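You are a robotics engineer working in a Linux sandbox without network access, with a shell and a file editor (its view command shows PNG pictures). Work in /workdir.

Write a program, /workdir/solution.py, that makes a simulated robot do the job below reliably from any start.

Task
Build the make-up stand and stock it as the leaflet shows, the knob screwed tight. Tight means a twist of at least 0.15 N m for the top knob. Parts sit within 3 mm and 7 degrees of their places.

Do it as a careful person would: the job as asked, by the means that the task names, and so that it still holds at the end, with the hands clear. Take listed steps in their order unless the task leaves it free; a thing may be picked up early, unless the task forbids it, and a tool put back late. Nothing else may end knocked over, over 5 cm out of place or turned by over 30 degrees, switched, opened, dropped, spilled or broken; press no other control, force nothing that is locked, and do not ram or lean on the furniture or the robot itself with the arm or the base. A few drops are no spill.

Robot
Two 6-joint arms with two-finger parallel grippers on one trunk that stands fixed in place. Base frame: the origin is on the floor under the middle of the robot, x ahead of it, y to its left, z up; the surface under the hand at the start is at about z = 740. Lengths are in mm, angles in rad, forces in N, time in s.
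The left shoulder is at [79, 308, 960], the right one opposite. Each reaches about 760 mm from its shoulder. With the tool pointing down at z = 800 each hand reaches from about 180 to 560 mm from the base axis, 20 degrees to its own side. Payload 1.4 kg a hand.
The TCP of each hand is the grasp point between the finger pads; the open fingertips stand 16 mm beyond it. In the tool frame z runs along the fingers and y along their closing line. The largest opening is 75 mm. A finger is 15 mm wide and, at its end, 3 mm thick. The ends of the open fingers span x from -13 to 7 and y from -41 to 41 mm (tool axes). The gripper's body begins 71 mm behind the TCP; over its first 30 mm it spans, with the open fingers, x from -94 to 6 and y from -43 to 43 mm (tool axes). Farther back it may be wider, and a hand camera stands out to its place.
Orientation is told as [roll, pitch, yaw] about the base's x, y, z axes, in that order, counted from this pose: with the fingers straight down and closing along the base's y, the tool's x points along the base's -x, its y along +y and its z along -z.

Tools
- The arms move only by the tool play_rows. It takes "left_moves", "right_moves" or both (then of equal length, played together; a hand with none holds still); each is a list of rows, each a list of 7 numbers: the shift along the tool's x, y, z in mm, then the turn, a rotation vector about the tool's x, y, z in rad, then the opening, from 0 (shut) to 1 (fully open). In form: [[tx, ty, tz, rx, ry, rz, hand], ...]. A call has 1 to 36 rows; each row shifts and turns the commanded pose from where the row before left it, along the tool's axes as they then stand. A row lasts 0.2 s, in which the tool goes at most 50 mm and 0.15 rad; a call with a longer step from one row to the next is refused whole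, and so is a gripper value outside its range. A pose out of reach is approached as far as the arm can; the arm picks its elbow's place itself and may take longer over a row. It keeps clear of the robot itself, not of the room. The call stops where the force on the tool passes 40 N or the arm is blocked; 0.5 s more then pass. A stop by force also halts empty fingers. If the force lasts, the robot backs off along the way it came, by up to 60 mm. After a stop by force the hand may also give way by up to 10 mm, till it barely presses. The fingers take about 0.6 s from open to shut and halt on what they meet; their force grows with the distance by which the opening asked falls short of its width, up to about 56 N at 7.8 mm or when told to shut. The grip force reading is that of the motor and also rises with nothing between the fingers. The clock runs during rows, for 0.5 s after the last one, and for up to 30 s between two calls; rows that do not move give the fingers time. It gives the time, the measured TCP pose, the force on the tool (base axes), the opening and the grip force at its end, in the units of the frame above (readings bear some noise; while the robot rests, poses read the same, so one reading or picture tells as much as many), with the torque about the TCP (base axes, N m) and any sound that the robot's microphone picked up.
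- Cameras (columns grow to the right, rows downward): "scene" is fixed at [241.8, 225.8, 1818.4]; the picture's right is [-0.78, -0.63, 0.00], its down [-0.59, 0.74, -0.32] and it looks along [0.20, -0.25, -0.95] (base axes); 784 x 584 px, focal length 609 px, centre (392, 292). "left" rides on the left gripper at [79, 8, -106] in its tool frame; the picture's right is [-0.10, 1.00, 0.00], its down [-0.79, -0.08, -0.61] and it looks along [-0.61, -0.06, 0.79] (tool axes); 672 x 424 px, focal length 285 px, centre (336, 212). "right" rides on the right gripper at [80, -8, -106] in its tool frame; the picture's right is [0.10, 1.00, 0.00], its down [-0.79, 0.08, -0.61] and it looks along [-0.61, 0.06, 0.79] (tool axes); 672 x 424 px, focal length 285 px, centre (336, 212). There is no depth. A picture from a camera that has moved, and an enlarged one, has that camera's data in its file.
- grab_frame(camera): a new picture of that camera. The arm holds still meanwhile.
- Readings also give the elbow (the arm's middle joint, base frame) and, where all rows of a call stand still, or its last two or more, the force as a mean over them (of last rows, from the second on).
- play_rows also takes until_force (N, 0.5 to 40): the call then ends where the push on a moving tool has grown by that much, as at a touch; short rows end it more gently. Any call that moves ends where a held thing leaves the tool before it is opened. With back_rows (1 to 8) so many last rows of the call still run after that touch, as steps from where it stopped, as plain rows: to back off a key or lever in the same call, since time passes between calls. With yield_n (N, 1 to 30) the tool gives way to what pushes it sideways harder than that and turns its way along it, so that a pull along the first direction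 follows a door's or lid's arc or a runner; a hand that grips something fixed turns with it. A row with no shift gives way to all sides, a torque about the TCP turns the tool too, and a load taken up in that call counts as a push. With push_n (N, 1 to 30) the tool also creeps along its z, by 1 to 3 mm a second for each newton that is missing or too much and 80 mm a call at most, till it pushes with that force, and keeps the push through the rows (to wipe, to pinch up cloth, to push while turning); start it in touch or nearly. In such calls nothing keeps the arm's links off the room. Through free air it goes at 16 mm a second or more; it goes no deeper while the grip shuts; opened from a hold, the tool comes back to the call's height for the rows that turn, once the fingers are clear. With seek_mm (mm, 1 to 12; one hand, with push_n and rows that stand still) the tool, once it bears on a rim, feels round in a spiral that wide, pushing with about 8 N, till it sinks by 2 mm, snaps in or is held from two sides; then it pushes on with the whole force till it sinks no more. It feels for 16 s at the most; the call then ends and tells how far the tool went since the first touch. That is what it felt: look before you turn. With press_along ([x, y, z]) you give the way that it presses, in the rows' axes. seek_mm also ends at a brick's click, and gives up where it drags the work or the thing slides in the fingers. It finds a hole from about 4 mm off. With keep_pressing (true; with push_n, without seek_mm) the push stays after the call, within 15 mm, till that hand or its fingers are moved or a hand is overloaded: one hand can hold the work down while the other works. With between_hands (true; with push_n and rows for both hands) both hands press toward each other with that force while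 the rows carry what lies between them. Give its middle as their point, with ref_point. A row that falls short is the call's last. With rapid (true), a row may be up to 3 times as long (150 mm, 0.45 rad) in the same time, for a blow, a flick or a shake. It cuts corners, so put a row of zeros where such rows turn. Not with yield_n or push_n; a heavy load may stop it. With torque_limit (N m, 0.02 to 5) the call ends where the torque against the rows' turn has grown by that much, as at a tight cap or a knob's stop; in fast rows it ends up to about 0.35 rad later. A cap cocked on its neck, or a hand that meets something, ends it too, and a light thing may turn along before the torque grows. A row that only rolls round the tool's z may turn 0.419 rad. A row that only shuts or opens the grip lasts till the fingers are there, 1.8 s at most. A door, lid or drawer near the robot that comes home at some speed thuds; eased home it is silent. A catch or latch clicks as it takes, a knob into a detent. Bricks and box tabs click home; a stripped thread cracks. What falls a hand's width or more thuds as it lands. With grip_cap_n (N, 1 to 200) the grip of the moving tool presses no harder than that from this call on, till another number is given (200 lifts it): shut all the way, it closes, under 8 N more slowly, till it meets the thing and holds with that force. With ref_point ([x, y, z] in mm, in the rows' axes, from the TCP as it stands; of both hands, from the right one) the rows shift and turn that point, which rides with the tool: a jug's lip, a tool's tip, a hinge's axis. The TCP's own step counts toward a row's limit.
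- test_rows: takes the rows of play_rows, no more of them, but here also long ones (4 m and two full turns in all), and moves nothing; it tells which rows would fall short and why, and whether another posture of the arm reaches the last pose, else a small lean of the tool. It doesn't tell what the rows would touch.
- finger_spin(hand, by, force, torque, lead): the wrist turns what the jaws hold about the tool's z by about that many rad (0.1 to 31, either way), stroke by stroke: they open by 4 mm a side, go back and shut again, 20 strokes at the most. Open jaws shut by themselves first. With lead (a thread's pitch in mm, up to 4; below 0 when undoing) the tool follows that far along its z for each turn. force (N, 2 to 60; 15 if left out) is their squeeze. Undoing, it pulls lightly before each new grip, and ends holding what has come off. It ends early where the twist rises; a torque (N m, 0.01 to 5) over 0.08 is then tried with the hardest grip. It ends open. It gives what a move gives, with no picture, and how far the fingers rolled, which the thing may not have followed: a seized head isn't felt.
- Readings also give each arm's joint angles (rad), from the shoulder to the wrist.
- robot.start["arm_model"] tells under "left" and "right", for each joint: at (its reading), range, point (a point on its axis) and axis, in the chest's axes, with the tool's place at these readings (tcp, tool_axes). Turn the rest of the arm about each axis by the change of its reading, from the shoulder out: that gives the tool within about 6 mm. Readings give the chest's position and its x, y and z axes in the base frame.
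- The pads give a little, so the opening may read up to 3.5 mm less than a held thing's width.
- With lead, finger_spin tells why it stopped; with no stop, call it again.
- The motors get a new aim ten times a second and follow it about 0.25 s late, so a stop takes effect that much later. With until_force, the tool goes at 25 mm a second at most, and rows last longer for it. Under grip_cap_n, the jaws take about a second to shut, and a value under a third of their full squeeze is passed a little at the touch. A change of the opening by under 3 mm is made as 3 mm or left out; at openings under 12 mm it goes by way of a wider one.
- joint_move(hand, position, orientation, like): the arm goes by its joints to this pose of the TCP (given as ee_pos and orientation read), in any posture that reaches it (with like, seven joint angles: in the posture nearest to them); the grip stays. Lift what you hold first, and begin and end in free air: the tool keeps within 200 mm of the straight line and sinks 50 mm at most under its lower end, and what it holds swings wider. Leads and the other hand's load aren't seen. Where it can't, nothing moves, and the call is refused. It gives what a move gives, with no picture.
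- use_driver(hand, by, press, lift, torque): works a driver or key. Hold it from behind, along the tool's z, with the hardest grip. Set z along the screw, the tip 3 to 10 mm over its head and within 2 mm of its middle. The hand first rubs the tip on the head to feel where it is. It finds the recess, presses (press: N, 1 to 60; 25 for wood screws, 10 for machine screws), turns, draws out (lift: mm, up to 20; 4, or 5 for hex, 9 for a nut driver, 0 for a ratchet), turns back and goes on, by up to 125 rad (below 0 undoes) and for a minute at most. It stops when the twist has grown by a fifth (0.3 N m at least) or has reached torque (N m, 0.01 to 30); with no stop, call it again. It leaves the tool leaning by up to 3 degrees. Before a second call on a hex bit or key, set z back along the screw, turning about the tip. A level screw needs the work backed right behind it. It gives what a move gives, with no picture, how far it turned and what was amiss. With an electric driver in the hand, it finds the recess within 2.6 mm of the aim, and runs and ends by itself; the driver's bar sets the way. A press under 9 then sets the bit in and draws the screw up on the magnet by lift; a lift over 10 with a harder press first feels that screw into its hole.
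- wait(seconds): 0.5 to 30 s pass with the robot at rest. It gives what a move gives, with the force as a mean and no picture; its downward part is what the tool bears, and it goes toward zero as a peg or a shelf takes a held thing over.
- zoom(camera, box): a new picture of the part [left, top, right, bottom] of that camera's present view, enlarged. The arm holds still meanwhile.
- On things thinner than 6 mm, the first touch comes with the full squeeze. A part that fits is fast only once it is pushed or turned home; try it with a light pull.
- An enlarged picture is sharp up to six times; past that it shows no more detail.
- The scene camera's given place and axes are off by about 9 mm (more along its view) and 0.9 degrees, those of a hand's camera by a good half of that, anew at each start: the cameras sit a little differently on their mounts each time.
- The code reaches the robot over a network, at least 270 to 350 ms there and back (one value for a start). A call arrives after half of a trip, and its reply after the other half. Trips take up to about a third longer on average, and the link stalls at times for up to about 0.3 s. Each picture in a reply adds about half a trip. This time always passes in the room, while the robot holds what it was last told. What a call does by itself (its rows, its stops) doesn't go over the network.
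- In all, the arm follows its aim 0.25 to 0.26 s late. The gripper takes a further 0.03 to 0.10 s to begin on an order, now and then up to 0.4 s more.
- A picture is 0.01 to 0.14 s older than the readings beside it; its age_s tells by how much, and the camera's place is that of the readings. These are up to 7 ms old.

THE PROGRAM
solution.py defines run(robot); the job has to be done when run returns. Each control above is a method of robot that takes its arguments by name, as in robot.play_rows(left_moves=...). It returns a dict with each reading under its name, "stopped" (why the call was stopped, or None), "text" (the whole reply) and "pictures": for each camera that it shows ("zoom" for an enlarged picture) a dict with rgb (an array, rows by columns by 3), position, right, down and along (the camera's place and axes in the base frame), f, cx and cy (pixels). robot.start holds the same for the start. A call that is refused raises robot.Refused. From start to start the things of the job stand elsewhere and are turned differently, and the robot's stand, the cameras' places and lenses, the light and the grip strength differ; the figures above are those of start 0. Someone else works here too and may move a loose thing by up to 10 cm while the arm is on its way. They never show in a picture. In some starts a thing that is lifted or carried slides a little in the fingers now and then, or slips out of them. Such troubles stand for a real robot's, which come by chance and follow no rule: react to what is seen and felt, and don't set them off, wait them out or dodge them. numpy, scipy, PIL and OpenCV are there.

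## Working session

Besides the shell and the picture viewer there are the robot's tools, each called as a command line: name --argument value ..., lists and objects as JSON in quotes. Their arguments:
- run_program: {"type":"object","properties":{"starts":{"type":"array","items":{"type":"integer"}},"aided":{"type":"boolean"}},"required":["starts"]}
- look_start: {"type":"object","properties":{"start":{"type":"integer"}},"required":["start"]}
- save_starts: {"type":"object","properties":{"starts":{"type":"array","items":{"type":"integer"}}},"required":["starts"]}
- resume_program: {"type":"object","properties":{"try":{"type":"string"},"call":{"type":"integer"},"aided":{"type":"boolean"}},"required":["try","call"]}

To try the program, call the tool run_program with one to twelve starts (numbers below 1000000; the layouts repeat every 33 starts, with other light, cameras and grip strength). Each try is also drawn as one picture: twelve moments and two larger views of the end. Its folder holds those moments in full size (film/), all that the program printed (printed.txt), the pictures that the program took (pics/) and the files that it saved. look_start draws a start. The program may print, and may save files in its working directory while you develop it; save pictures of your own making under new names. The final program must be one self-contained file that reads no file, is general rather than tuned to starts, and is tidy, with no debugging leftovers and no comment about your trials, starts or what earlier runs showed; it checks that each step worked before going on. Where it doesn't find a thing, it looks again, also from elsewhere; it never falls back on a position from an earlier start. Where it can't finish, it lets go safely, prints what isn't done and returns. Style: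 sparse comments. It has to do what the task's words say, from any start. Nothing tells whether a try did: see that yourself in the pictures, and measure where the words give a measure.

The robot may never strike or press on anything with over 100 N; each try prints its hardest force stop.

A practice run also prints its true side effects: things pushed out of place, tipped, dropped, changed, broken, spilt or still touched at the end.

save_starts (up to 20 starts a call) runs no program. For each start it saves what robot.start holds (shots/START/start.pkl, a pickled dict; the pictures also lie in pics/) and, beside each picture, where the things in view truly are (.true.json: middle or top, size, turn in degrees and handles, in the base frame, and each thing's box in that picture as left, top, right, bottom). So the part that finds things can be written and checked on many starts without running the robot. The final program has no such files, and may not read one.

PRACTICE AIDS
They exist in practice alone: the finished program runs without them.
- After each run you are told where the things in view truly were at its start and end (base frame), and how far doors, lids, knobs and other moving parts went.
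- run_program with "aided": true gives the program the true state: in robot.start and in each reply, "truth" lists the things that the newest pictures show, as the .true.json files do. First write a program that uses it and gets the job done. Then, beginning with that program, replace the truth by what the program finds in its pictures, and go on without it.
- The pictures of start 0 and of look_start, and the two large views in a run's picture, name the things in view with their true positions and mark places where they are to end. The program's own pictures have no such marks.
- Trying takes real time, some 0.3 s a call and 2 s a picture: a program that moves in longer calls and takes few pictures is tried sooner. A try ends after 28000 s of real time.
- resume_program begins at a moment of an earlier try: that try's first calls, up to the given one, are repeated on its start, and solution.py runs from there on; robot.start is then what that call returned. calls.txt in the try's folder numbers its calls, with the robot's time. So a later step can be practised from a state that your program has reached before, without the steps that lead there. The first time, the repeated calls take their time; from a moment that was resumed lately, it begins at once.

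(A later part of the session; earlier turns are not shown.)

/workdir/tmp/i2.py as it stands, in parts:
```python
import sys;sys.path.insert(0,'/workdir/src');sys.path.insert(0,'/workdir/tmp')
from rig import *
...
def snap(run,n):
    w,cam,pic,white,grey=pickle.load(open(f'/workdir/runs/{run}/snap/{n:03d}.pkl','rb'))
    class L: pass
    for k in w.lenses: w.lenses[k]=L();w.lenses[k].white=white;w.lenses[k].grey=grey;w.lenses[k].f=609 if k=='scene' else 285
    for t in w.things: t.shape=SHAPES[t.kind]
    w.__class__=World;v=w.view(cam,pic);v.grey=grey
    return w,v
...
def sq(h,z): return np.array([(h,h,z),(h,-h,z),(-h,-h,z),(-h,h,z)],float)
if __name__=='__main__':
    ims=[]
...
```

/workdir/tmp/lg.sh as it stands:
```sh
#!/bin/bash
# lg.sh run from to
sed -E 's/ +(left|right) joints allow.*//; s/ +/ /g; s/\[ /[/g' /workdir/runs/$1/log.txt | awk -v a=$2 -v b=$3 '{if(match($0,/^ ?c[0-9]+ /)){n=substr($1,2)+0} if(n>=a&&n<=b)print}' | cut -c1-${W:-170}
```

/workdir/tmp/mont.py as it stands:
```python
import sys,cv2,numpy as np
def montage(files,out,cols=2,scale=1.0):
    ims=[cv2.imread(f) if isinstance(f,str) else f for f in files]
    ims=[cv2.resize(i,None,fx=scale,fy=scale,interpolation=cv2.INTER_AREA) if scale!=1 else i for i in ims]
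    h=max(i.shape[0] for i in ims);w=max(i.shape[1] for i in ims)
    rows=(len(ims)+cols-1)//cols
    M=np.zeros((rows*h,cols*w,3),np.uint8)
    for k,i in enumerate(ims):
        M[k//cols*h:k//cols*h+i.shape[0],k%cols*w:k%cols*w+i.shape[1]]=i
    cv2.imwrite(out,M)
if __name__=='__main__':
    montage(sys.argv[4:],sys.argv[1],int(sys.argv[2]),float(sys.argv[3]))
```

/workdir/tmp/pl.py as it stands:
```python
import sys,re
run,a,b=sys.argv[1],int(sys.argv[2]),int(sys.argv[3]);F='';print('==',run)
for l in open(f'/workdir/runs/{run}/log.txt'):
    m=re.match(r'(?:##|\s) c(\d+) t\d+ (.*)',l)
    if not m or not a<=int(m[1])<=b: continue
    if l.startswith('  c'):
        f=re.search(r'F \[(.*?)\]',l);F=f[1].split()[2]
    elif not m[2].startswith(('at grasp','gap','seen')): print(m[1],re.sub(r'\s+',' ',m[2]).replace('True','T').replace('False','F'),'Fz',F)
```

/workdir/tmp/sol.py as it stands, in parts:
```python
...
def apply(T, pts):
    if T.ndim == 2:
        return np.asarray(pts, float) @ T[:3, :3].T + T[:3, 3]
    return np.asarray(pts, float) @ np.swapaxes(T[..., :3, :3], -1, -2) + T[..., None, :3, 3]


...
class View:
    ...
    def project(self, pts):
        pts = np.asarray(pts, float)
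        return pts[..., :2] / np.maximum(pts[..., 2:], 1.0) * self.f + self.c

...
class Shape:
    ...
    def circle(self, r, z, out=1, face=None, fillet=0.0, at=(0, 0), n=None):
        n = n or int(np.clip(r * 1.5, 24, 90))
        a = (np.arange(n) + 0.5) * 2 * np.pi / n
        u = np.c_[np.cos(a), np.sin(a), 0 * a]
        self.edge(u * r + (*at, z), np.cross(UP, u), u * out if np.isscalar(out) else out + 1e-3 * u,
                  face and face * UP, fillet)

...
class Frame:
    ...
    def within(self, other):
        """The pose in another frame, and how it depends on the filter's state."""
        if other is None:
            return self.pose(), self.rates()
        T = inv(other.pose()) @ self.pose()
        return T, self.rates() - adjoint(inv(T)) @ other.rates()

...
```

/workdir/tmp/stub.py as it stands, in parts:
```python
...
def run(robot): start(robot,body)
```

```bash
cd /workdir && python tmp/pl.py 033_start5 255 441 | grep -v feel
```

```text
== 033_start5
255 MOVE panel [499.1 472.4] left lean 22 score 33 to [503.8 104.4 758. ] Fz 
265 look T T [ 11.1 -10.4 50.7] [-0.8 -0.8 0.2] Fz -0.9
268 look T T [-1.1 -2.3 23.5] [-0.5 0.4 -0.1] Fz 5.1
270 look T T [-0.6 -0.3 20.7] [-0.4 0.5 -0.3] Fz 0.3
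272 look T T [-0.8 -0.3 11.9] [-0.5 0.5 -0.3] Fz 6.7
272 blocked Fz 6.7
274 look T T [-2.9 0.1 12. ] [-0.5 1.3 -0.1] Fz 9.7
276 look T T [-3.4 0.1 12.2] [-0.5 1.1 -0.1] Fz 6.2
276 again Fz 6.2
279 look T T [ 0.6 0.4 21.8] [-0.1 -0.3 0. ] Fz 2.
281 look T T [ 1.1 0.2 12.2] [ 0. -0.3 0. ] Fz 9.9
281 blocked Fz 9.9
283 look T T [-1.9 0.2 12.6] [0. 1.3 0.2] Fz 9.1
285 look T T [-2.6 0.2 13.1] [-0.2 0.9 0. ] Fz 8.
285 again Fz 8.
288 look T T [ 1.4 0.3 22.6] [-0.2 -0.6 0.1] Fz 2.6
290 look T T [ 1. -0. 19.4] [ 0.2 -0.5 0.2] Fz 1.
292 look T T [-0.9 0. 13.3] [0.5 0.6 0.3] Fz 10.2
292 blocked Fz 10.2
297 look T T [-0.6 -0.1 13.5] [0.6 0.6 0.1] Fz 8.3
299 look T T [-1.1 0.1 13.7] [0.6 0.1 0.3] Fz 6.5
299 again Fz 6.5
303 look T T [ 1.5 0.2 20.7] [ 0.3 -0.4 0.1] Fz 1.4
305 look T T [ 0.1 -0.4 21.2] [-0. -0.1 0.2] Fz 1.9
307 look T T [-1.4 -0.2 13.4] [-0.4 1. 0. ] Fz 12.4
307 blocked Fz 12.4
312 look T T [-0.2 -0.4 13.4] [-0.3 1. 0. ] Fz 7.3
314 look T T [-0.9 -0.2 13.4] [-0.4 0.7 -0.1] Fz 9.5
314 again Fz 9.5
317 look T T [ 1. -0.7 21.5] [-0.4 0.1 0. ] Fz 1.
319 look T T [ 0.1 -0.3 13.7] [-0.2 0.3 0.1] Fz 11.5
319 blocked Fz 11.5
324 look T T [-0.3 -0.1 14. ] [-0.1 0.2 0.2] Fz 9.
324 again Fz 9.
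326 TROUBLE it does not go in Fz -4.4
328 look T T [-0.6 -2.4 32.5] [-0.1 1.3 -0.9] Fz 2.5
331 look T T [ 1.3 -0.1 14.2] [ 0.3 -0.2 0.2] Fz 1.5
333 look T T [ 0.6 -0.7 16.1] [ 0.1 -0. 0.2] Fz 1.4
335 look T T [ 0.2 -0.4 9.9] [0. 0.1 0.1] Fz 5.9
335 blocked Fz 5.9
337 look T T [-1. -0.3 9.9] [0.1 0.9 0.1] Fz 8.2
339 look T T [-2.2 -0.2 10.3] [ 0.1 0.5 -0.1] Fz 10.5
339 again Fz 10.5
342 look T T [-0.4 0.2 19.5] [ 0. -0.2 0.1] Fz 1.8
344 look T T [ 0.1 -0.2 10.9] [-0.1 -0.5 0.1] Fz 7.6
344 blocked Fz 7.6
349 look T T [-1.1 -0.1 11.1] [-0.4 -0.5 -0.1] Fz 8.8
351 look T T [-3.5 -0.1 10.2] [ 0.1 0.6 -0.3] Fz 7.6
351 again Fz 7.6
354 look T T [-1.2 0.5 19.4] [ 0.2 -0.4 0.2] Fz 1.
356 look T T [-0.4 0.3 19.1] [-0. -0.5 0.1] Fz 2.
358 look T T [ 0.4 0.4 10. ] [-0.2 -0.8 -0. ] Fz 8.8
358 blocked Fz 8.8
361 look T T [2.6 0.4 9.9] [-0.4 -1.3 -0. ] Fz 11.6
363 look T T [2.5 0.3 9.9] [ 0.1 -0.9 -0.2] Fz 8.8
363 again Fz 8.8
367 look T T [ 1.6 -0.1 19.3] [-0.1 -0.5 0.1] Fz 2.1
369 look T T [ 0. -0.5 20.2] [-0.1 0.1 -0. ] Fz 2.4
371 look T T [-0.1 0.1 9. ] [-0.2 -0.1 -0.3] Fz 6.7
371 blocked Fz 6.7
373 look T T [ 0.7 -0. 8.7] [-0.1 -0.5 -0. ] Fz 9.7
375 look T T [0.1 0. 8.8] [ 0.3 -0.2 -0.2] Fz 6.2
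377 look T T [ 0.1 -0.3 7.9] [ 0.1 -0.3 -0.2] Fz 17.
380 look T T [-0.4 1.2 32.2] [-0.1 -0.2 -0.6] Fz -0.6
383 look T T [-0.5 0.6 14.2] [0.3 0.1 0.1] Fz -0.2
385 look T T [ 0.2 0.4 16.4] [ 0. -0. 0.2] Fz 1.3
387 look T T [0.5 0.1 9.3] [-0.1 -0.4 -0. ] Fz 2.5
389 look T T [0.7 0.4 7.5] [ 0.2 -0. -0. ] Fz 3.2
391 look T T [0.6 0.1 6.8] [-0.1 0.2 -0.2] Fz 14.4
417 MOVE panel [534.8 484.7] left lean 28 score 32 to [503.1 103.6 758. ] Fz 2.9
428 look T T [11.8 -5.6 54. ] [-0.5 0.4 0.2] Fz 2.8
432 look T T [ 0.3 0.2 20.9] [ 0.1 0.2 -0.2] Fz 0.8
434 look T T [-1.4 0.9 8.8] [ 0.2 0.4 -0.1] Fz 1.4
436 look T T [-1.2 0.3 6.4] [ 0.2 1.2 -0. ] Fz 9.1
436 wedge [ 4. -0.4] Fz 9.1
441 put [0.4 0.9 1.2] [ 0. 0. -0.2] Fz -1.1
```

```bash
cd /workdir && W=200 tmp/lg.sh 033_start5 255 276; W=230 tmp/lg.sh 033_start5 104 117
```

```text
 c256 t447 play l n28 [488.4 458.2 857.2] F [-1.4 -1. 2.4] tz -0.03 gap 18.6 0.1 
 p101 left f285 rac:0.93/199/s5/d3.2 pan:0.86/64/s1/d0.5 jar:0.86/95/s0/d0.5
## c257 t447 seen True [-0.1 0.2 0.1]
 c258 t449 play l n4 [487. 468.1 835.9] F [-0.3 -0.2 3.1] tz -0.04 gap 18.6 0.0 
 p102 left f465 pan:0.89/64/s1/d0.7
 c260 t451 play l n5 [488.1 477.9 808. ] F [0. -0.5 2.3] tz 0.04 gap 18.6 0.0 
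## c260 t451 at grasp [-0.6 -0.1 0.1] [-0.2 0. -1. ]
 c261 t452 play l n1 [487.3 478. 807.7] F [6.3 1.1 4. ] tz 0.09 gap 4.1 57.3 
## c261 t452 gap 4.1 of 5
 c262 t454 play l n6 [482.6 476.6 829.7] F [1.3 -0.5 -4.2] tz 0.03 gap 4.1 57.6 
 p103 left f401 pan*:0.91/35/s0/d0.7
 c264 t460 play l n19 [482.7 123.6 870.5] F [-5.6 1.8 -0.9] tz 0.11 gap 4.1 58.1 
 p104 left f285 lar:0.87/302/s4/d2.5 sma:0.97/418/s1/d0.9 bas:1.00/24/s0/d0.0 kno:1.00/29/s0/d0.5 pan*:0.86/35/s1/d1.0 pan:0.96/53/s0/d0.5 pan:0.93/57/s1/d0.5 jar:0.84/86/s0/d0.4 jar:0.75/32/s0/d0.4 v
## c265 t460 look True True [11.1 -10.4 50.7] [-0.8 -0.8 0.2]
 c266 t462 play l n3 [491. 118.5 851.8] F [-7. 4.3 -0.1] tz 0.05 gap 4.1 57.8 
 c267 t464 play l n6 [493. 114.4 843. ] F [0.2 1.4 5.1] tz 0.0 gap 4.1 58.2 
 p105 left f436 lar:0.87/286/s4/d2.3 pan*:0.83/35/s2/d0.5
## c268 t464 look True True [-1.1 -2.3 23.5] [-0.5 0.4 -0.1]
 c269 t467 play l n6 [492. 112.5 840.5] F [-2.7 1.6 0.3] tz 0.02 gap 4.1 58.3 
 p106 left f436 lar:0.89/282/s2/d1.5 pan*:0.91/35/s0/d0.2
## c270 t467 look True True [-0.6 -0.3 20.7] [-0.4 0.5 -0.3]
 c271 t469 play l n5 [492.6 112.6 831.3] F [-2.7 1.9 6.7] tz 0.03 gap 4.1 57.8 
 p107 left f445 lar:0.85/289/s1/d1.1 pan*:0.77/35/s0/d0.1
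## c272 t469 look True True [-0.8 -0.3 11.9] [-0.5 0.5 -0.3]
## c272 t469 blocked
 c273 t472 play l n8 [493.3 113.1 830.9] F [-4.4 2.1 9.7] tz 0.0 gap 4.1 57.6 
## c273 t472 feel [0.5 0.2] [-1.8 -0.2 11.8]
 p108 left f441 lar:0.90/271/s1/d0.6 pan*:0.86/35/s0/d1.0
## c274 t472 look True True [-2.9 0.1 12. ] [-0.5 1.3 -0.1]
 c275 t474 play l n3 [494.4 114. 831.4] F [-8. 3. 6.2] tz 0.06 gap 4.1 58.3 
 p109 left f437 lar:0.88/270/s2/d1.2 pan*:0.89/35/s0/d0.1
## c276 t474 look True True [-3.4 0.1 12.2] [-0.5 1.1 -0.1]
## c276 t474 again
 c104 t187 play l n6 [613.6 102.8 839.2] F [-1.4 1. 0.6] tz 0.07 gap 4.1 58.3 
 p44 left f469 lar:0.86/99/s4/d2.4 bas:0.89/55/s0/d0.2 pan*:0.89/19/s0/d0.2
## c105 t187 look True True [1.9 1.3 21.3] [0. -0. 0.]
 c106 t190 play l n6 [612.1 101.1 836.2] F [4.6 -2.1 1.7] tz 0.04 gap 4.1 58.1 
 p45 left f470 lar:0.89/108/s2/d1.7 bas:0.89/54/s2/d0.5
## c107 t190 look False True [0. 0.4 18. ] [0.1 0.1 -0.1]
 c108 t192 play l n5 [612. 100.3 829.7] F [-1.9 1.2 2.1] tz 0.04 gap 4.1 58.0 
 p46 left f470 lar:0.86/110/s2/d1.8 bas:0.93/56/s1/d0.4
## c109 t192 look False True [0. -0.1 11. ] [0.1 -0. -0.1]
 c110 t195 play l n7 [613.3 100. 822.1] F [-5.1 2.6 1. ] tz 0.04 gap 4.1 58.0 
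 p47 left f470 lar:0.91/113/s1/d0.8 bas:0.98/53/s1/d0.3
## c111 t195 look False True [1.2 -0.3 4.2] [0.2 0.3 0.1]
## c111 t195 wedge [3.5 0. ]
 c112 t199 play l n13 [607.8 99.3 815.3] F [5.1 -2.2 8.2] tz 0.06 gap 4.1 58.4 
 c113 t200 play l n1 [608.3 99. 813.9] F [1.1 -0.8 2.5] tz 0.01 gap 16.2 0.1 
 c114 t202 play l n7 [577.8 96.7 848.1] F [8.7 -3.2 -0.4] tz -0.06 gap 16.2 0.0 
 p48 left f285 lar:0.87/173/s1/d1.4 bas:0.98/82/s1/d0.5 pan:1.00/41/s2/d0.6
## c115 t202 put [-0.2 -1.1 0.3] [0.3 0.2 -0.5]
CHECKPOINT 115 real 423
 p49 scene f741 rac:0.99/228/s3/d2.1 sma:0.98/169/s1/d0.7 bas:1.00/38/s0/d0.2 kno:1.00/46/s0/d0.2 jar:0.78/96/s0/d0.7 jar:0.75/96/s0/d0.7 jar:0.71/96/s0/d0.6 jar:0.75/95/s0/d0.7 var:0.92/25/s0/d0.4 var:0.87/86/s0/d0.6 var:0.84/86/
## c116 t202 MOVE panel [574.4 467.6] left lean 34 score 30 to [499. 93.8 758. ]
 c117 t208 play l n17 [562.7 444.3 851.5] F [1.7 0.8 1.2] tz -0.01 gap 19.1 0.1 
 p50 left f285 rac:0.96/228/s3/d1.0 pan:0.98/49/s0/d0.2 pan:0.95/64/s1/d0.3 jar:0.87/95/s1/d0.5
## c118 t208 seen True [-0.1 -0.6 0. ]
```

```bash
cd /workdir && python tmp/mont.py tmp/m.png 2 1 runs/033_start5/ov/{104,107,109,103}.jpg && grep -n "^  p" runs/033_start5/log.txt | awk -F'[ :]+' '{print $2}' | wc -l;  W=100 tmp/lg.sh 033_start5 388 420
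```

```text
416
 c388 t648 play l n3 [541.7 479. 815.9] F [-11.3 -2.3 3.2] tz -0.01 gap 4.1 57.8 
 p152 left f465 rac:0.98/142/s1/d0.7 pan*:0.89/35/s0/d0.1
## c389 t648 look True True [0.7 0.4 7.5] [0.2 -0. -0. ]
 c390 t650 play l n4 [541.2 478.8 814. ] F [3.6 1.1 14.4] tz -0.01 gap 4.1 57.8 
 p153 left f470 rac:0.99/141/s7/d1.8 pan*:0.86/35/s0/d0.3
## c391 t650 look True True [0.6 0.1 6.8] [-0.1 0.2 -0.2]
 c392 t654 play l n13 [542.9 479.1 849.8] F [-0.4 -0.1 -3.5] tz 0.05 gap 4.1 58.3 
 c393 t656 play l n3 [541.9 479.2 849.4] F [2.4 1. 1.5] tz 0.05 gap 4.1 58.1 
 c394 t657 play l n2 [540.5 479.5 846.7] F [6.6 1.6 0.2] tz 0.05 gap 4.1 58.0 
 c395 t658 play l n2 [538.6 479.4 843.3] F [-1.5 -1.4 -2.4] tz 0.03 gap 4.1 58.0 
 c396 t659 play l n2 [536.5 479.4 839.5] F [-2.3 -0.3 -1. ] tz 0.08 gap 4.1 57.9 
 c397 t661 play l n3 [534.9 479.9 836.6] F [2.4 1.1 -0.6] tz 0.03 gap 4.1 58.1 
 c398 t662 play l n2 [534.5 480.7 834.6] F [-7.5 -3.4 -1. ] tz 0.07 gap 4.1 58.4 
 c399 t663 play l n2 [534. 481.8 834. ] F [-7.8 -3.6 -0.4] tz 0.03 gap 4.1 58.1 
 c400 t664 play l n2 [532.8 482.7 832.2] F [4.7 0.8 1.3] tz 0.06 gap 4.1 57.5 
 c401 t666 play l n2 [531.4 483.9 829.6] F [7.4 1.1 1.1] tz 0.02 gap 4.1 58.1 
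 c402 t667 play l n2 [529.6 484.9 826.2] F [9. 2.4 -0.4] tz 0.04 gap 4.1 58.4 
 c403 t668 play l n2 [528.6 486.1 825.1] F [1.4 0.1 0.6] tz 0.04 gap 4.1 57.5 
 c404 t669 play l n2 [527.3 486.4 821.5] F [8.5 2.2 0. ] tz 0.03 gap 4.1 58.0 
 c405 t671 play l n2 [526.1 487.6 819.7] F [5.5 0.6 1.6] tz 0.04 gap 4.1 58.2 
 c406 t672 play l n2 [524.2 487.8 817.1] F [8.5 2.3 1.6] tz 0.01 gap 4.1 58.2 
 c407 t673 play l n2 [523.9 488.3 816.4] F [9.8 1.4 4.6] tz 0.08 gap 4.1 57.4 
 c408 t674 play l n1 [523.7 488.5 816.2] F [1.8 0.9 0.4] tz 0.06 gap 26.1 0.0 
 c409 t677 play l n7 [523.1 471.3 860.9] F [3.3 0.5 -2.6] tz -0.02 gap 26.1 0.1 
 p154 left f285 pan:0.94/49/s10/d4.8
 p155 left f285 rac:1.00/155/s7/d2.5 pan:0.92/50/s0/d0.2 jar:0.82/95/s4/d1.6
 c412 t681 play l n11 [217.1 461.8 992.5] F [4.3 3.2 2.9] tz 0.03 gap 26.1 0.0 
 p156 scene f1749 sma:0.98/210/s1/d2.6 var:0.88/78/s0/d0.2 lip:0.92/96/s0/d0.3 lip:0.91/96/s0/d0.1 l
 p157 scene f1497 lar:0.90/382/s1/d2.9 sma:0.99/518/s1/d3.5 bas:0.85/73/s1/d0.4 kno:0.98/46/s0/d0.2 
 p158 scene f1242 lar:0.85/441/s1/d3.0 sma:0.99/518/s0/d2.5 bas:0.96/73/s0/d0.3 kno:0.98/46/s0/d0.1 
 p159 scene f988 lar:0.81/441/s1/d3.0 rac:0.99/161/s10/d2.8 sma:0.99/402/s0/d1.5 bas:0.93/73/s0/d0.4
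CHECKPOINT 416 real 1408
 p160 scene f743 rac:0.99/161/s4/d2.0 sma:0.97/518/s0/d0.6 bas:0.90/73/s0/d0.4 kno:1.00/46/s0/d0.2 p
## c417 t681 MOVE panel [534.8 484.7] left lean 28 score 32 to [503.1 103.6 758. ]
 c418 t688 play l n11 [519.7 467.6 847.2] F [-9.8 -1.9 0.2] tz -0.04 gap 19.1 0.1 
 p161 left f285 rac:0.95/154/s1/d0.9 pan:0.81/48/s1/d0.6 jar:0.82/93/s1/d0.8
## c419 t688 seen True [0.3 -0.3 -0.2]
 c420 t690 play l n4 [524.2 475.3 826.5] F [-9.9 -2.6 0.2] tz -0.03 gap 19.1 0.0 
 p162 left f466 pan:0.60/48/s1/d1.2
```

View /workdir/tmp/m.png

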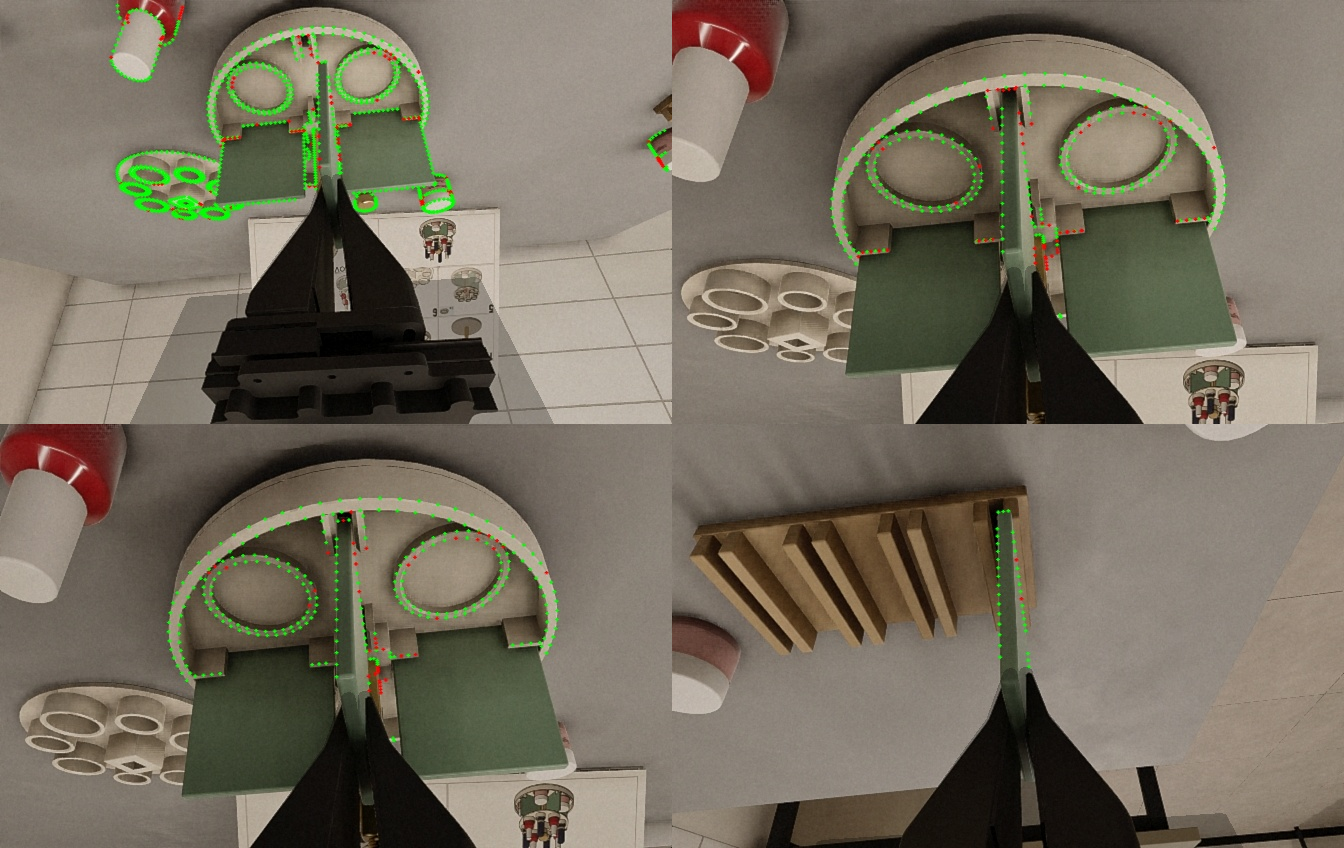

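```bash
cd /workdir && grep -E "^  p|MOVE|put" runs/033_start5/log.txt | awk '/c417 /{f=1} f' | grep -E "MOVE|put|pan:" | sed -E 's/ (lar|sma|bas|kno|jar|var|lip|rac)\*?:[^ ]*//g' | cut -c1-130 | head -60
```

```text
## c417 t681 MOVE panel [534.8 484.7] left lean 28 score 32 to [503.1 103.6 758. ]
  p161 left f285 pan:0.81/48/s1/d0.6
  p162 left f466 pan:0.60/48/s1/d1.2
  p164 left f285 pan*:0.89/36/s0/d0.9 pan:0.98/55/s0/d0.3 pan:0.98/55/s1/d0.4
  p168 left f285 pan:0.61/59/s1/d1.5 pan:0.94/52/s1/d0.5 pan:0.88/41/s1/d0.4
## c441 t724 put [0.4 0.9 1.2] [ 0.   0.  -0.2]
## c442 t724 MOVE jar [420.  399.8] left lean 42 score 30 to [510.6  63.  758. ]
  p170 left f285 pan:0.95/44/s0/d0.4
  p173 left f285 pan:0.19/36/s0/d0.2 pan:0.95/37/s0/d0.3
  p176 left f285 pan:0.23/31/s0/d0.3 pan:0.73/37/s0/d0.1
## c461 t757 put [-0.2  0.   0.8] [ 0.  -0.1  0.2]
## c462 t757 MOVE jar [415.5 301.4] left lean 42 score 32 to [512.8 141.8 757.9]
  p178 left f285 pan:0.15/39/s0/d0.3 pan:0.94/32/s1/d0.5 pan:0.60/25/s0/d0.2 pan:0.15/39/s0/d0.2
  p181 left f285 pan:0.07/30/s0/d0.1 pan:0.94/31/s0/d0.3
  p185 left f285 pan:0.16/37/s0/d0.1 pan:0.80/35/s1/d0.4 pan:0.38/16/s0/d0.0
## c482 t789 put [-2.2 -0.   0.3] [-0.3  0.2 -0.2]
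## c483 t789 MOVE base [551.8 101.9] left lean 42 score 28 to [551.8 101.9 740. ]
  p187 left f285 pan:0.07/45/s0/d0.1 pan:0.85/34/s0/d0.1 pan:0.98/55/s5/d0.9 pan:0.09/46/s0/d0.1
  p189 left f285 pan:0.10/41/s0/d0.2 pan:0.75/32/s1/d0.3 pan:0.98/56/s4/d0.9 pan:0.53/19/s0/d0.2 pan:0.10/42/s0/d0.2
## c499 t822 MOVE jar [719.8 230.8] left lean 49 score 32 to [510.2 148.9 757.8]
  p194 left f285 pan:0.92/38/s1/d0.4 pan:0.85/41/s2/d0.7
  p199 left f285 pan:0.75/32/s1/d0.4 pan:1.00/32/s2/d0.7
## c522 t859 put [-2.6 -0.4  0.3] [-0.1  0.2 -0.4]
## c523 t859 MOVE base [537. 100.] left lean 42 score 24 to [537. 100. 740.]
  p201 left f285 pan:0.12/43/s0/d0.1 pan:0.69/35/s0/d0.2 pan:1.00/44/s2/d0.6 pan:0.12/43/s0/d0.0
  p203 left f285 pan:0.12/48/s0/d0.0 pan:0.84/38/s1/d0.2 pan:0.93/40/s2/d0.8 pan:0.10/48/s0/d0.1
## c539 t892 MOVE jar [675.2 497.9] left lean 49 score 30 to [524.5 147.6 757.8]
  p208 left f285 pan:0.87/39/s1/d0.6 pan:0.42/40/s0/d0.3 pan:0.42/40/s0/d0.3
  p212 left f285 pan:1.00/31/s1/d0.4 pan:0.39/31/s0/d0.3
## c561 t930 put [-2.1 -0.6  0.3] [-0.1  0.3 -0.2]
## c562 t930 MOVE small tier [650.5 -84.4] right lean 42 score 31 to [536.7  94.3 834. ]
  p214 right f285 pan:0.05/21/s0/d0.1
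  p217 right f285 pan:0.85/26/s4/d3.2 pan:0.93/27/s3/d1.8
  p218 right f285 pan:0.19/21/s0/d0.7 pan:0.53/19/s2/d2.0
  p252 right f285 pan:0.59/27/s2/d2.8
## c658 t1068 put [ 0.  -1.4  0. ] [ 0. -0.  0.]
  p255 right f285 pan:0.15/20/s0/d0.2 pan:0.65/17/s0/d0.5
  p257 scene f1488 pan:0.31/35/s0/d0.0 pan:1.00/31/s0/d0.4 pan:1.00/53/s3/d0.8 pan:1.00/53/s6/d1.0
  p258 scene f1234 pan:0.34/35/s0/d0.1 pan:0.89/36/s0/d0.4 pan:1.00/53/s1/d0.5 pan:1.00/53/s4/d0.8
  p259 scene f980 pan:0.34/35/s0/d0.2 pan:0.86/36/s0/d0.3 pan:1.00/53/s1/d0.3 pan:1.00/53/s2/d0.7
## c665 t1074 MOVE small tier [ 561.  -100.5] left lean 42 score 32 to [533.2  89.7 834. ]
  p264 left f285 pan:0.89/18/s0/d0.2 pan:0.59/29/s0/d0.3 pan:1.00/32/s2/d1.0
  p265 left f285 pan:0.96/25/s1/d0.5 pan:1.00/20/s2/d1.1
  p275 left f285 pan:1.00/28/s2/d0.7 pan:0.23/26/s1/d0.4
## c709 t1146 put [0.3 0.7 0. ] [ 0. -0. -0.]
  p278 left f285 pan:1.00/38/s1/d0.4 pan:0.60/15/s0/d0.3
  p280 scene f1488 pan:0.14/35/s0/d0.1 pan:0.89/35/s1/d0.6 pan:1.00/53/s2/d0.7 pan:1.00/53/s5/d0.9
  p281 scene f1237 pan:0.17/35/s0/d0.1 pan:0.89/35/s1/d0.4 pan:1.00/53/s2/d0.6 pan:1.00/53/s3/d0.7
  p282 scene f980 pan:0.23/35/s0/d0.2 pan:0.89/35/s0/d0.3 pan:1.00/53/s1/d0.4 pan:1.00/53/s2/d0.6
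## c716 t1152 MOVE small tier [559.6 290.3] left lean 25 score 34 to [533.7  89.7 834. ]
  p284 left f285 pan:0.95/20/s1/d0.4 pan:0.70/47/s1/d0.4 pan:0.65/26/s1/d0.5 ?sma:0.95/1.0/0.24
## c719 t1159 MOVE small tier [489.6 338.5] left lean 25 score 34 to [533.7  89.7 834. ]
  p286 left f285 pan:1.00/26/s1/d0.8 pan:0.55/38/s1/d0.3
  p289 left f285 pan:0.85/34/s0/d0.3 pan:0.97/29/s1/d0.5
  p290 left f285 pan:0.93/15/s1/d0.6
  p298 left f285 pan:1.00/15/s1/d0.5
## c755 t1217 put [0.  1.9 0. ] [-0.   0.   0.3]
  p301 left f285 pan:1.00/15/s0/d0.2
  p303 scene f1488 pan:0.17/35/s0/d0.0 pan:0.89/35/s0/d0.5 pan:0.98/53/s2/d0.6 pan:1.00/53/s2/d0.6
  p304 scene f1237 pan:0.23/35/s0/d0.2 pan:0.89/35/s0/d0.3 pan:1.00/53/s2/d0.6 pan:1.00/53/s2/d0.6
```

```bash
cd /workdir && python tmp/mont.py tmp/m.png 2 1 runs/033_start5/ov/{153,162,163,167,168,187}.jpg; W=160 tmp/lg.sh 033_start5 420 442
```

```text
 c420 t690 play l n4 [524.2 475.3 826.5] F [-9.9 -2.6 0.2] tz -0.03 gap 19.1 0.0 
 p162 left f466 pan:0.60/48/s1/d1.2
 c422 t693 play l n5 [524.2 493.7 800.4] F [0.2 -0.7 2.3] tz 0.01 gap 19.1 0.0 
## c422 t693 at grasp [-3.1 -0.3 0.6] [0.2 -0.2 -1. ]
 c423 t695 play l n6 [524.7 489.9 800.1] F [0.6 -0.1 2.1] tz 0.06 gap 19.1 0.0 
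## c423 t695 at grasp [0.5 -0.9 -0.9] [0.3 -0.2 -0.5]
 c424 t696 play l n1 [525.5 490.3 799.8] F [-9.4 -3.3 2. ] tz 0.01 gap 4.1 58.1 
## c424 t696 gap 4.1 of 5
 c425 t698 play l n6 [522.9 488.3 822.2] F [0.6 -0.2 -3.5] tz -0.01 gap 4.1 58.0 
 p163 left f404 pan*:0.94/36/s0/d1.1
 c427 t704 play l n18 [480.7 120. 873.7] F [-1.1 -0.1 2.8] tz 0.06 gap 4.1 57.7 
 p164 left f285 lar:0.89/283/s1/d0.5 sma:0.98/394/s2/d1.3 kno:1.00/22/s0/d0.2 pan*:0.89/36/s0/d0.9 pan:0.98/55/s0/d0.3 pan:0.98/55/s1/d0.4 jar:0.82/73/s0/d0.4 j
## c428 t704 look True True [11.8 -5.6 54. ] [-0.5 0.4 0.2]
 c429 t706 play l n3 [486.4 118.1 853. ] F [-6.1 2.2 -0.2] tz 0.08 gap 4.1 57.7 
 c430 t708 play l n6 [494.6 113.4 840.7] F [1.1 -1. 2.5] tz 0.05 gap 4.1 58.4 
 c431 t710 play l n6 [491.8 114.7 839.9] F [1.6 -1.4 0.8] tz 0.02 gap 4.1 58.0 
 p165 left f442 lar:0.88/286/s0/d0.3 bas:0.94/16/s0/d0.0 pan*:0.92/36/s0/d0.4
## c432 t710 look True True [0.3 0.2 20.9] [0.1 0.2 -0.2]
 c433 t713 play l n6 [491.8 115. 827.3] F [-4.8 1.8 1.4] tz 0.05 gap 4.1 58.7 
 p166 left f447 lar:0.86/276/s0/d0.7 pan*:0.91/33/s0/d0.1
## c434 t713 look True True [-1.4 0.9 8.8] [0.2 0.4 -0.1]
 c435 t715 play l n6 [490.3 114.3 824.7] F [1.3 -0.5 9.1] tz -0.03 gap 4.1 58.0 
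 p167 left f456 lar:0.82/276/s10/d1.5 pan*:0.88/32/s0/d1.3
## c436 t715 look True True [-1.2 0.3 6.4] [0.2 1.2 -0. ]
## c436 t715 wedge [4. -0.4]
 c437 t720 play l n14 [495.3 114.2 819.1] F [-7.5 2. 10.2] tz 0.06 gap 4.1 58.0 
 c438 t721 play l n2 [495. 114.4 817.3] F [-3.4 0.8 10.1] tz 0.07 gap 4.1 58.5 
 c439 t722 play l n1 [495.9 115.3 813.4] F [-2.2 -0.8 2.5] tz 0.01 gap 26.1 0.1 
 c440 t724 play l n7 [472.3 118.2 853.9] F [7. -2.2 -1.1] tz -0.05 gap 26.1 0.0 
 p168 left f285 lar:0.77/287/s4/d2.6 bas:0.96/72/s1/d0.3 pan:0.61/59/s1/d1.5 pan:0.94/52/s1/d0.5 pan:0.88/41/s1/d0.4
## c441 t724 put [0.4 0.9 1.2] [0. 0. -0.2]
CHECKPOINT 441 real 1470
 p169 scene f743 rac:0.99/171/s2/d1.6 sma:0.98/499/s0/d1.3 bas:0.95/73/s2/d1.3 kno:1.00/46/s0/d0.2 jar:0.78/95/s0/d0.6 jar:0.76/96/s0/d0.5 jar:0.72/96/s0/d0.5 j
## c442 t724 MOVE jar [420. 399.8] left lean 42 score 30 to [510.6 63. 758. ]
```

View /workdir/tmp/m.png

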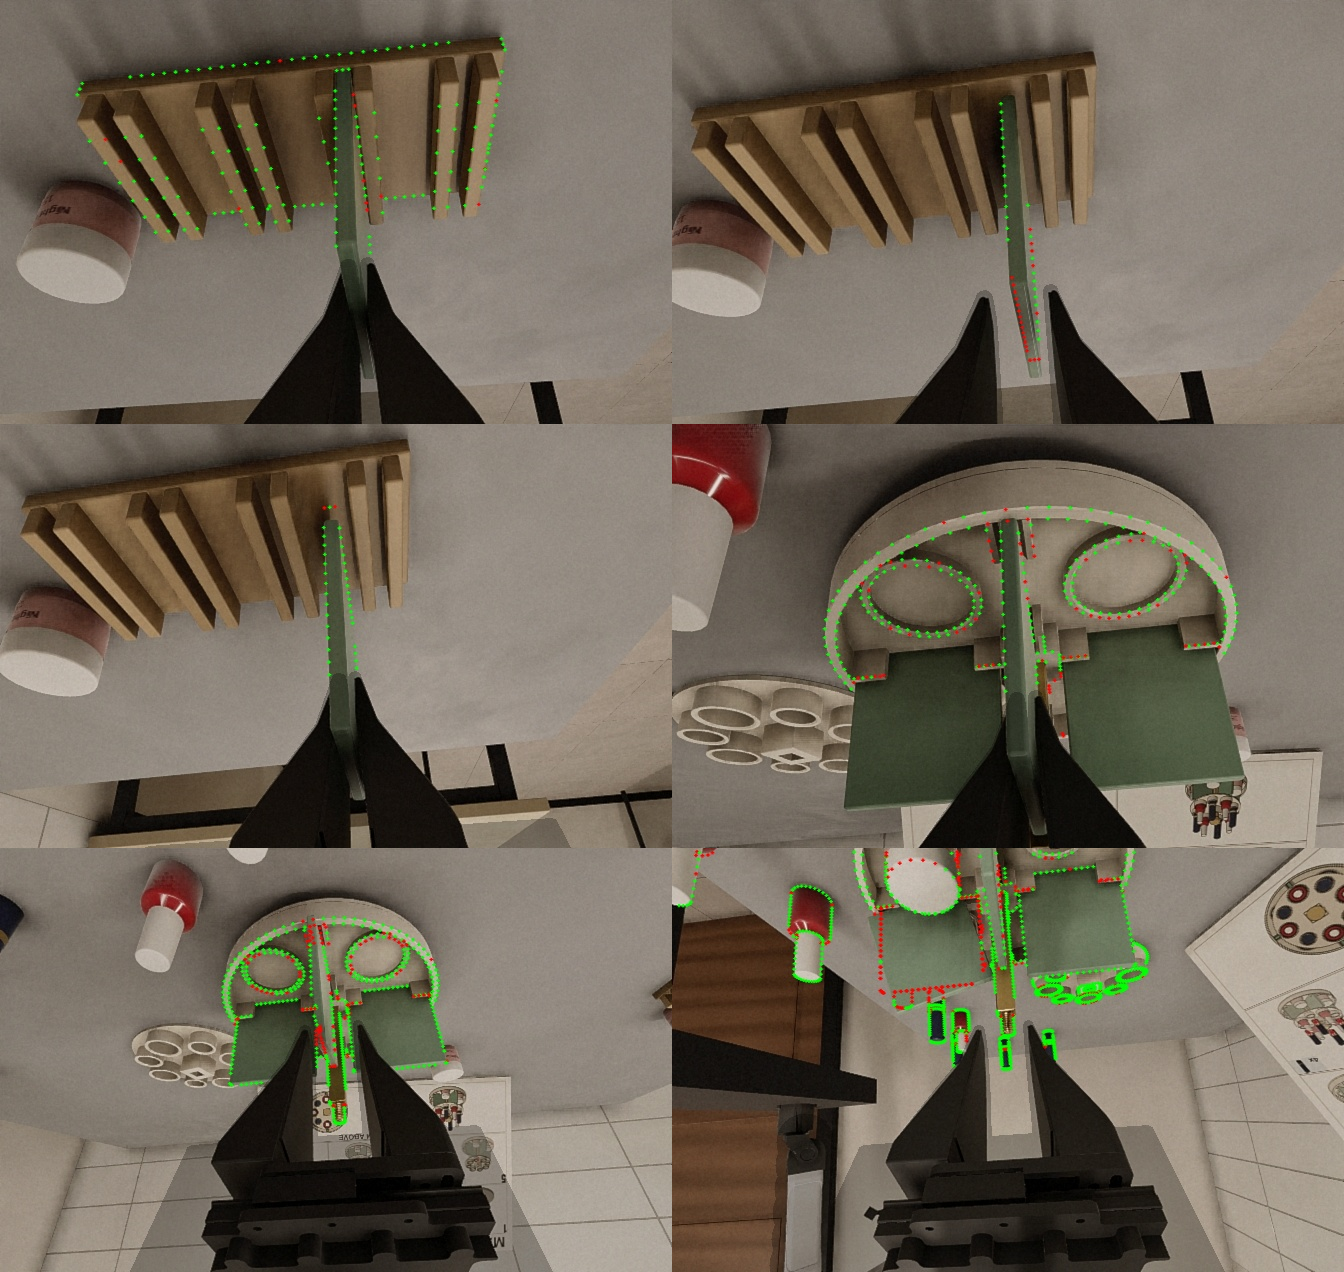

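```bash
cd /workdir && cat tmp/i2.py | head -20; cat > tmp/pv.py <<'EOF'
import sys;sys.path.insert(0,'/workdir/src');sys.path.insert(0,'/workdir/tmp')
from i2 import *
from mont import montage
def held(w): return [t for t in w.things if t.parent is not None and not isinstance(t.parent,Thing)][0]
def crop(run,n):
    w,v=snap(run,n)[:2];t=held(w);T=t.within(v.eye)[0]
    P=apply(T,CUBE*(34.55,2.4,38)+38*UP);uv=v.project(P);c=int(uv[:,0].mean());c=min(max(c,60),v.w-60)
    im=cv2.resize(v.rgb[:,c-50:c+50,::-1],None,fx=2,fy=2,interpolation=cv2.INTER_CUBIC);im=np.clip(im*1.4,0,255).astype(np.uint8)
    for (a,b) in uv: cv2.circle(im,(int((a-c+50)*2+1),int(b*2+1)),2,(0,0,255),-1)
    cv2.putText(im,f'{run[-2:]}/{n}',(2,14),0,.5,(0,255,255),1)
    return im
if __name__=='__main__':
    montage([crop(*(lambda r,n:(r,int(n)))(*a.split(':'))) for a in sys.argv[1:]],'/workdir/tmp/m.png',8)
EOF
grep -E "pan\*" runs/033_start5/log.txt | awk '{print $1}' | head -12 | tr '\n' ' '; grep -E "pan\*" runs/033_start17/log.txt | awk '{print $1}' | head -12 | tr '\n' ' '
```

```text
import sys;sys.path.insert(0,'/workdir/src');sys.path.insert(0,'/workdir/tmp')
from rig import *
from mont import montage
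def snap(run,n):
    w,cam,pic,white,grey=pickle.load(open(f'/workdir/runs/{run}/snap/{n:03d}.pkl','rb'))
    class L: pass
    for k in w.lenses: w.lenses[k]=L();w.lenses[k].white=white;w.lenses[k].grey=grey;w.lenses[k].f=609 if k=='scene' else 285
    for t in w.things: t.shape=SHAPES[t.kind]
    w.__class__=World;v=w.view(cam,pic);v.grey=grey
    return w,v
def crop(v,T,lines,half=70,k=4):
    im=np.ascontiguousarray(cv2.resize(v.rgb[:,:,::-1],None,fx=k,fy=k,interpolation=cv2.INTER_CUBIC));al=[]
    for pts,c in lines:
        uv=(v.project(apply(T,pts))+.5)*k-.5;al.append(uv);cv2.polylines(im,[np.int32(uv*16)],True,c,1,cv2.LINE_AA,4)
    c=np.vstack(al).mean(0).astype(int);h=half*k
    return cv2.copyMakeBorder(im,h,h,h,h,0)[c[1]:c[1]+2*h,c[0]:c[0]+2*h]
def ring(r,z): return rz(np.arange(40)*np.pi/20)[:,:,0]*r+z*UP
def sq(h,z): return np.array([(h,h,z),(h,-h,z),(-h,-h,z),(-h,h,z)],float)
if __name__=='__main__':
    ims=[]
p33 p34 p35 p36 p37 p42 p43 p44 p52 p53 p54 p55 p32 p33 p34 p35 p36 p37 p38 p39 p40 p41 p42 p43 
```

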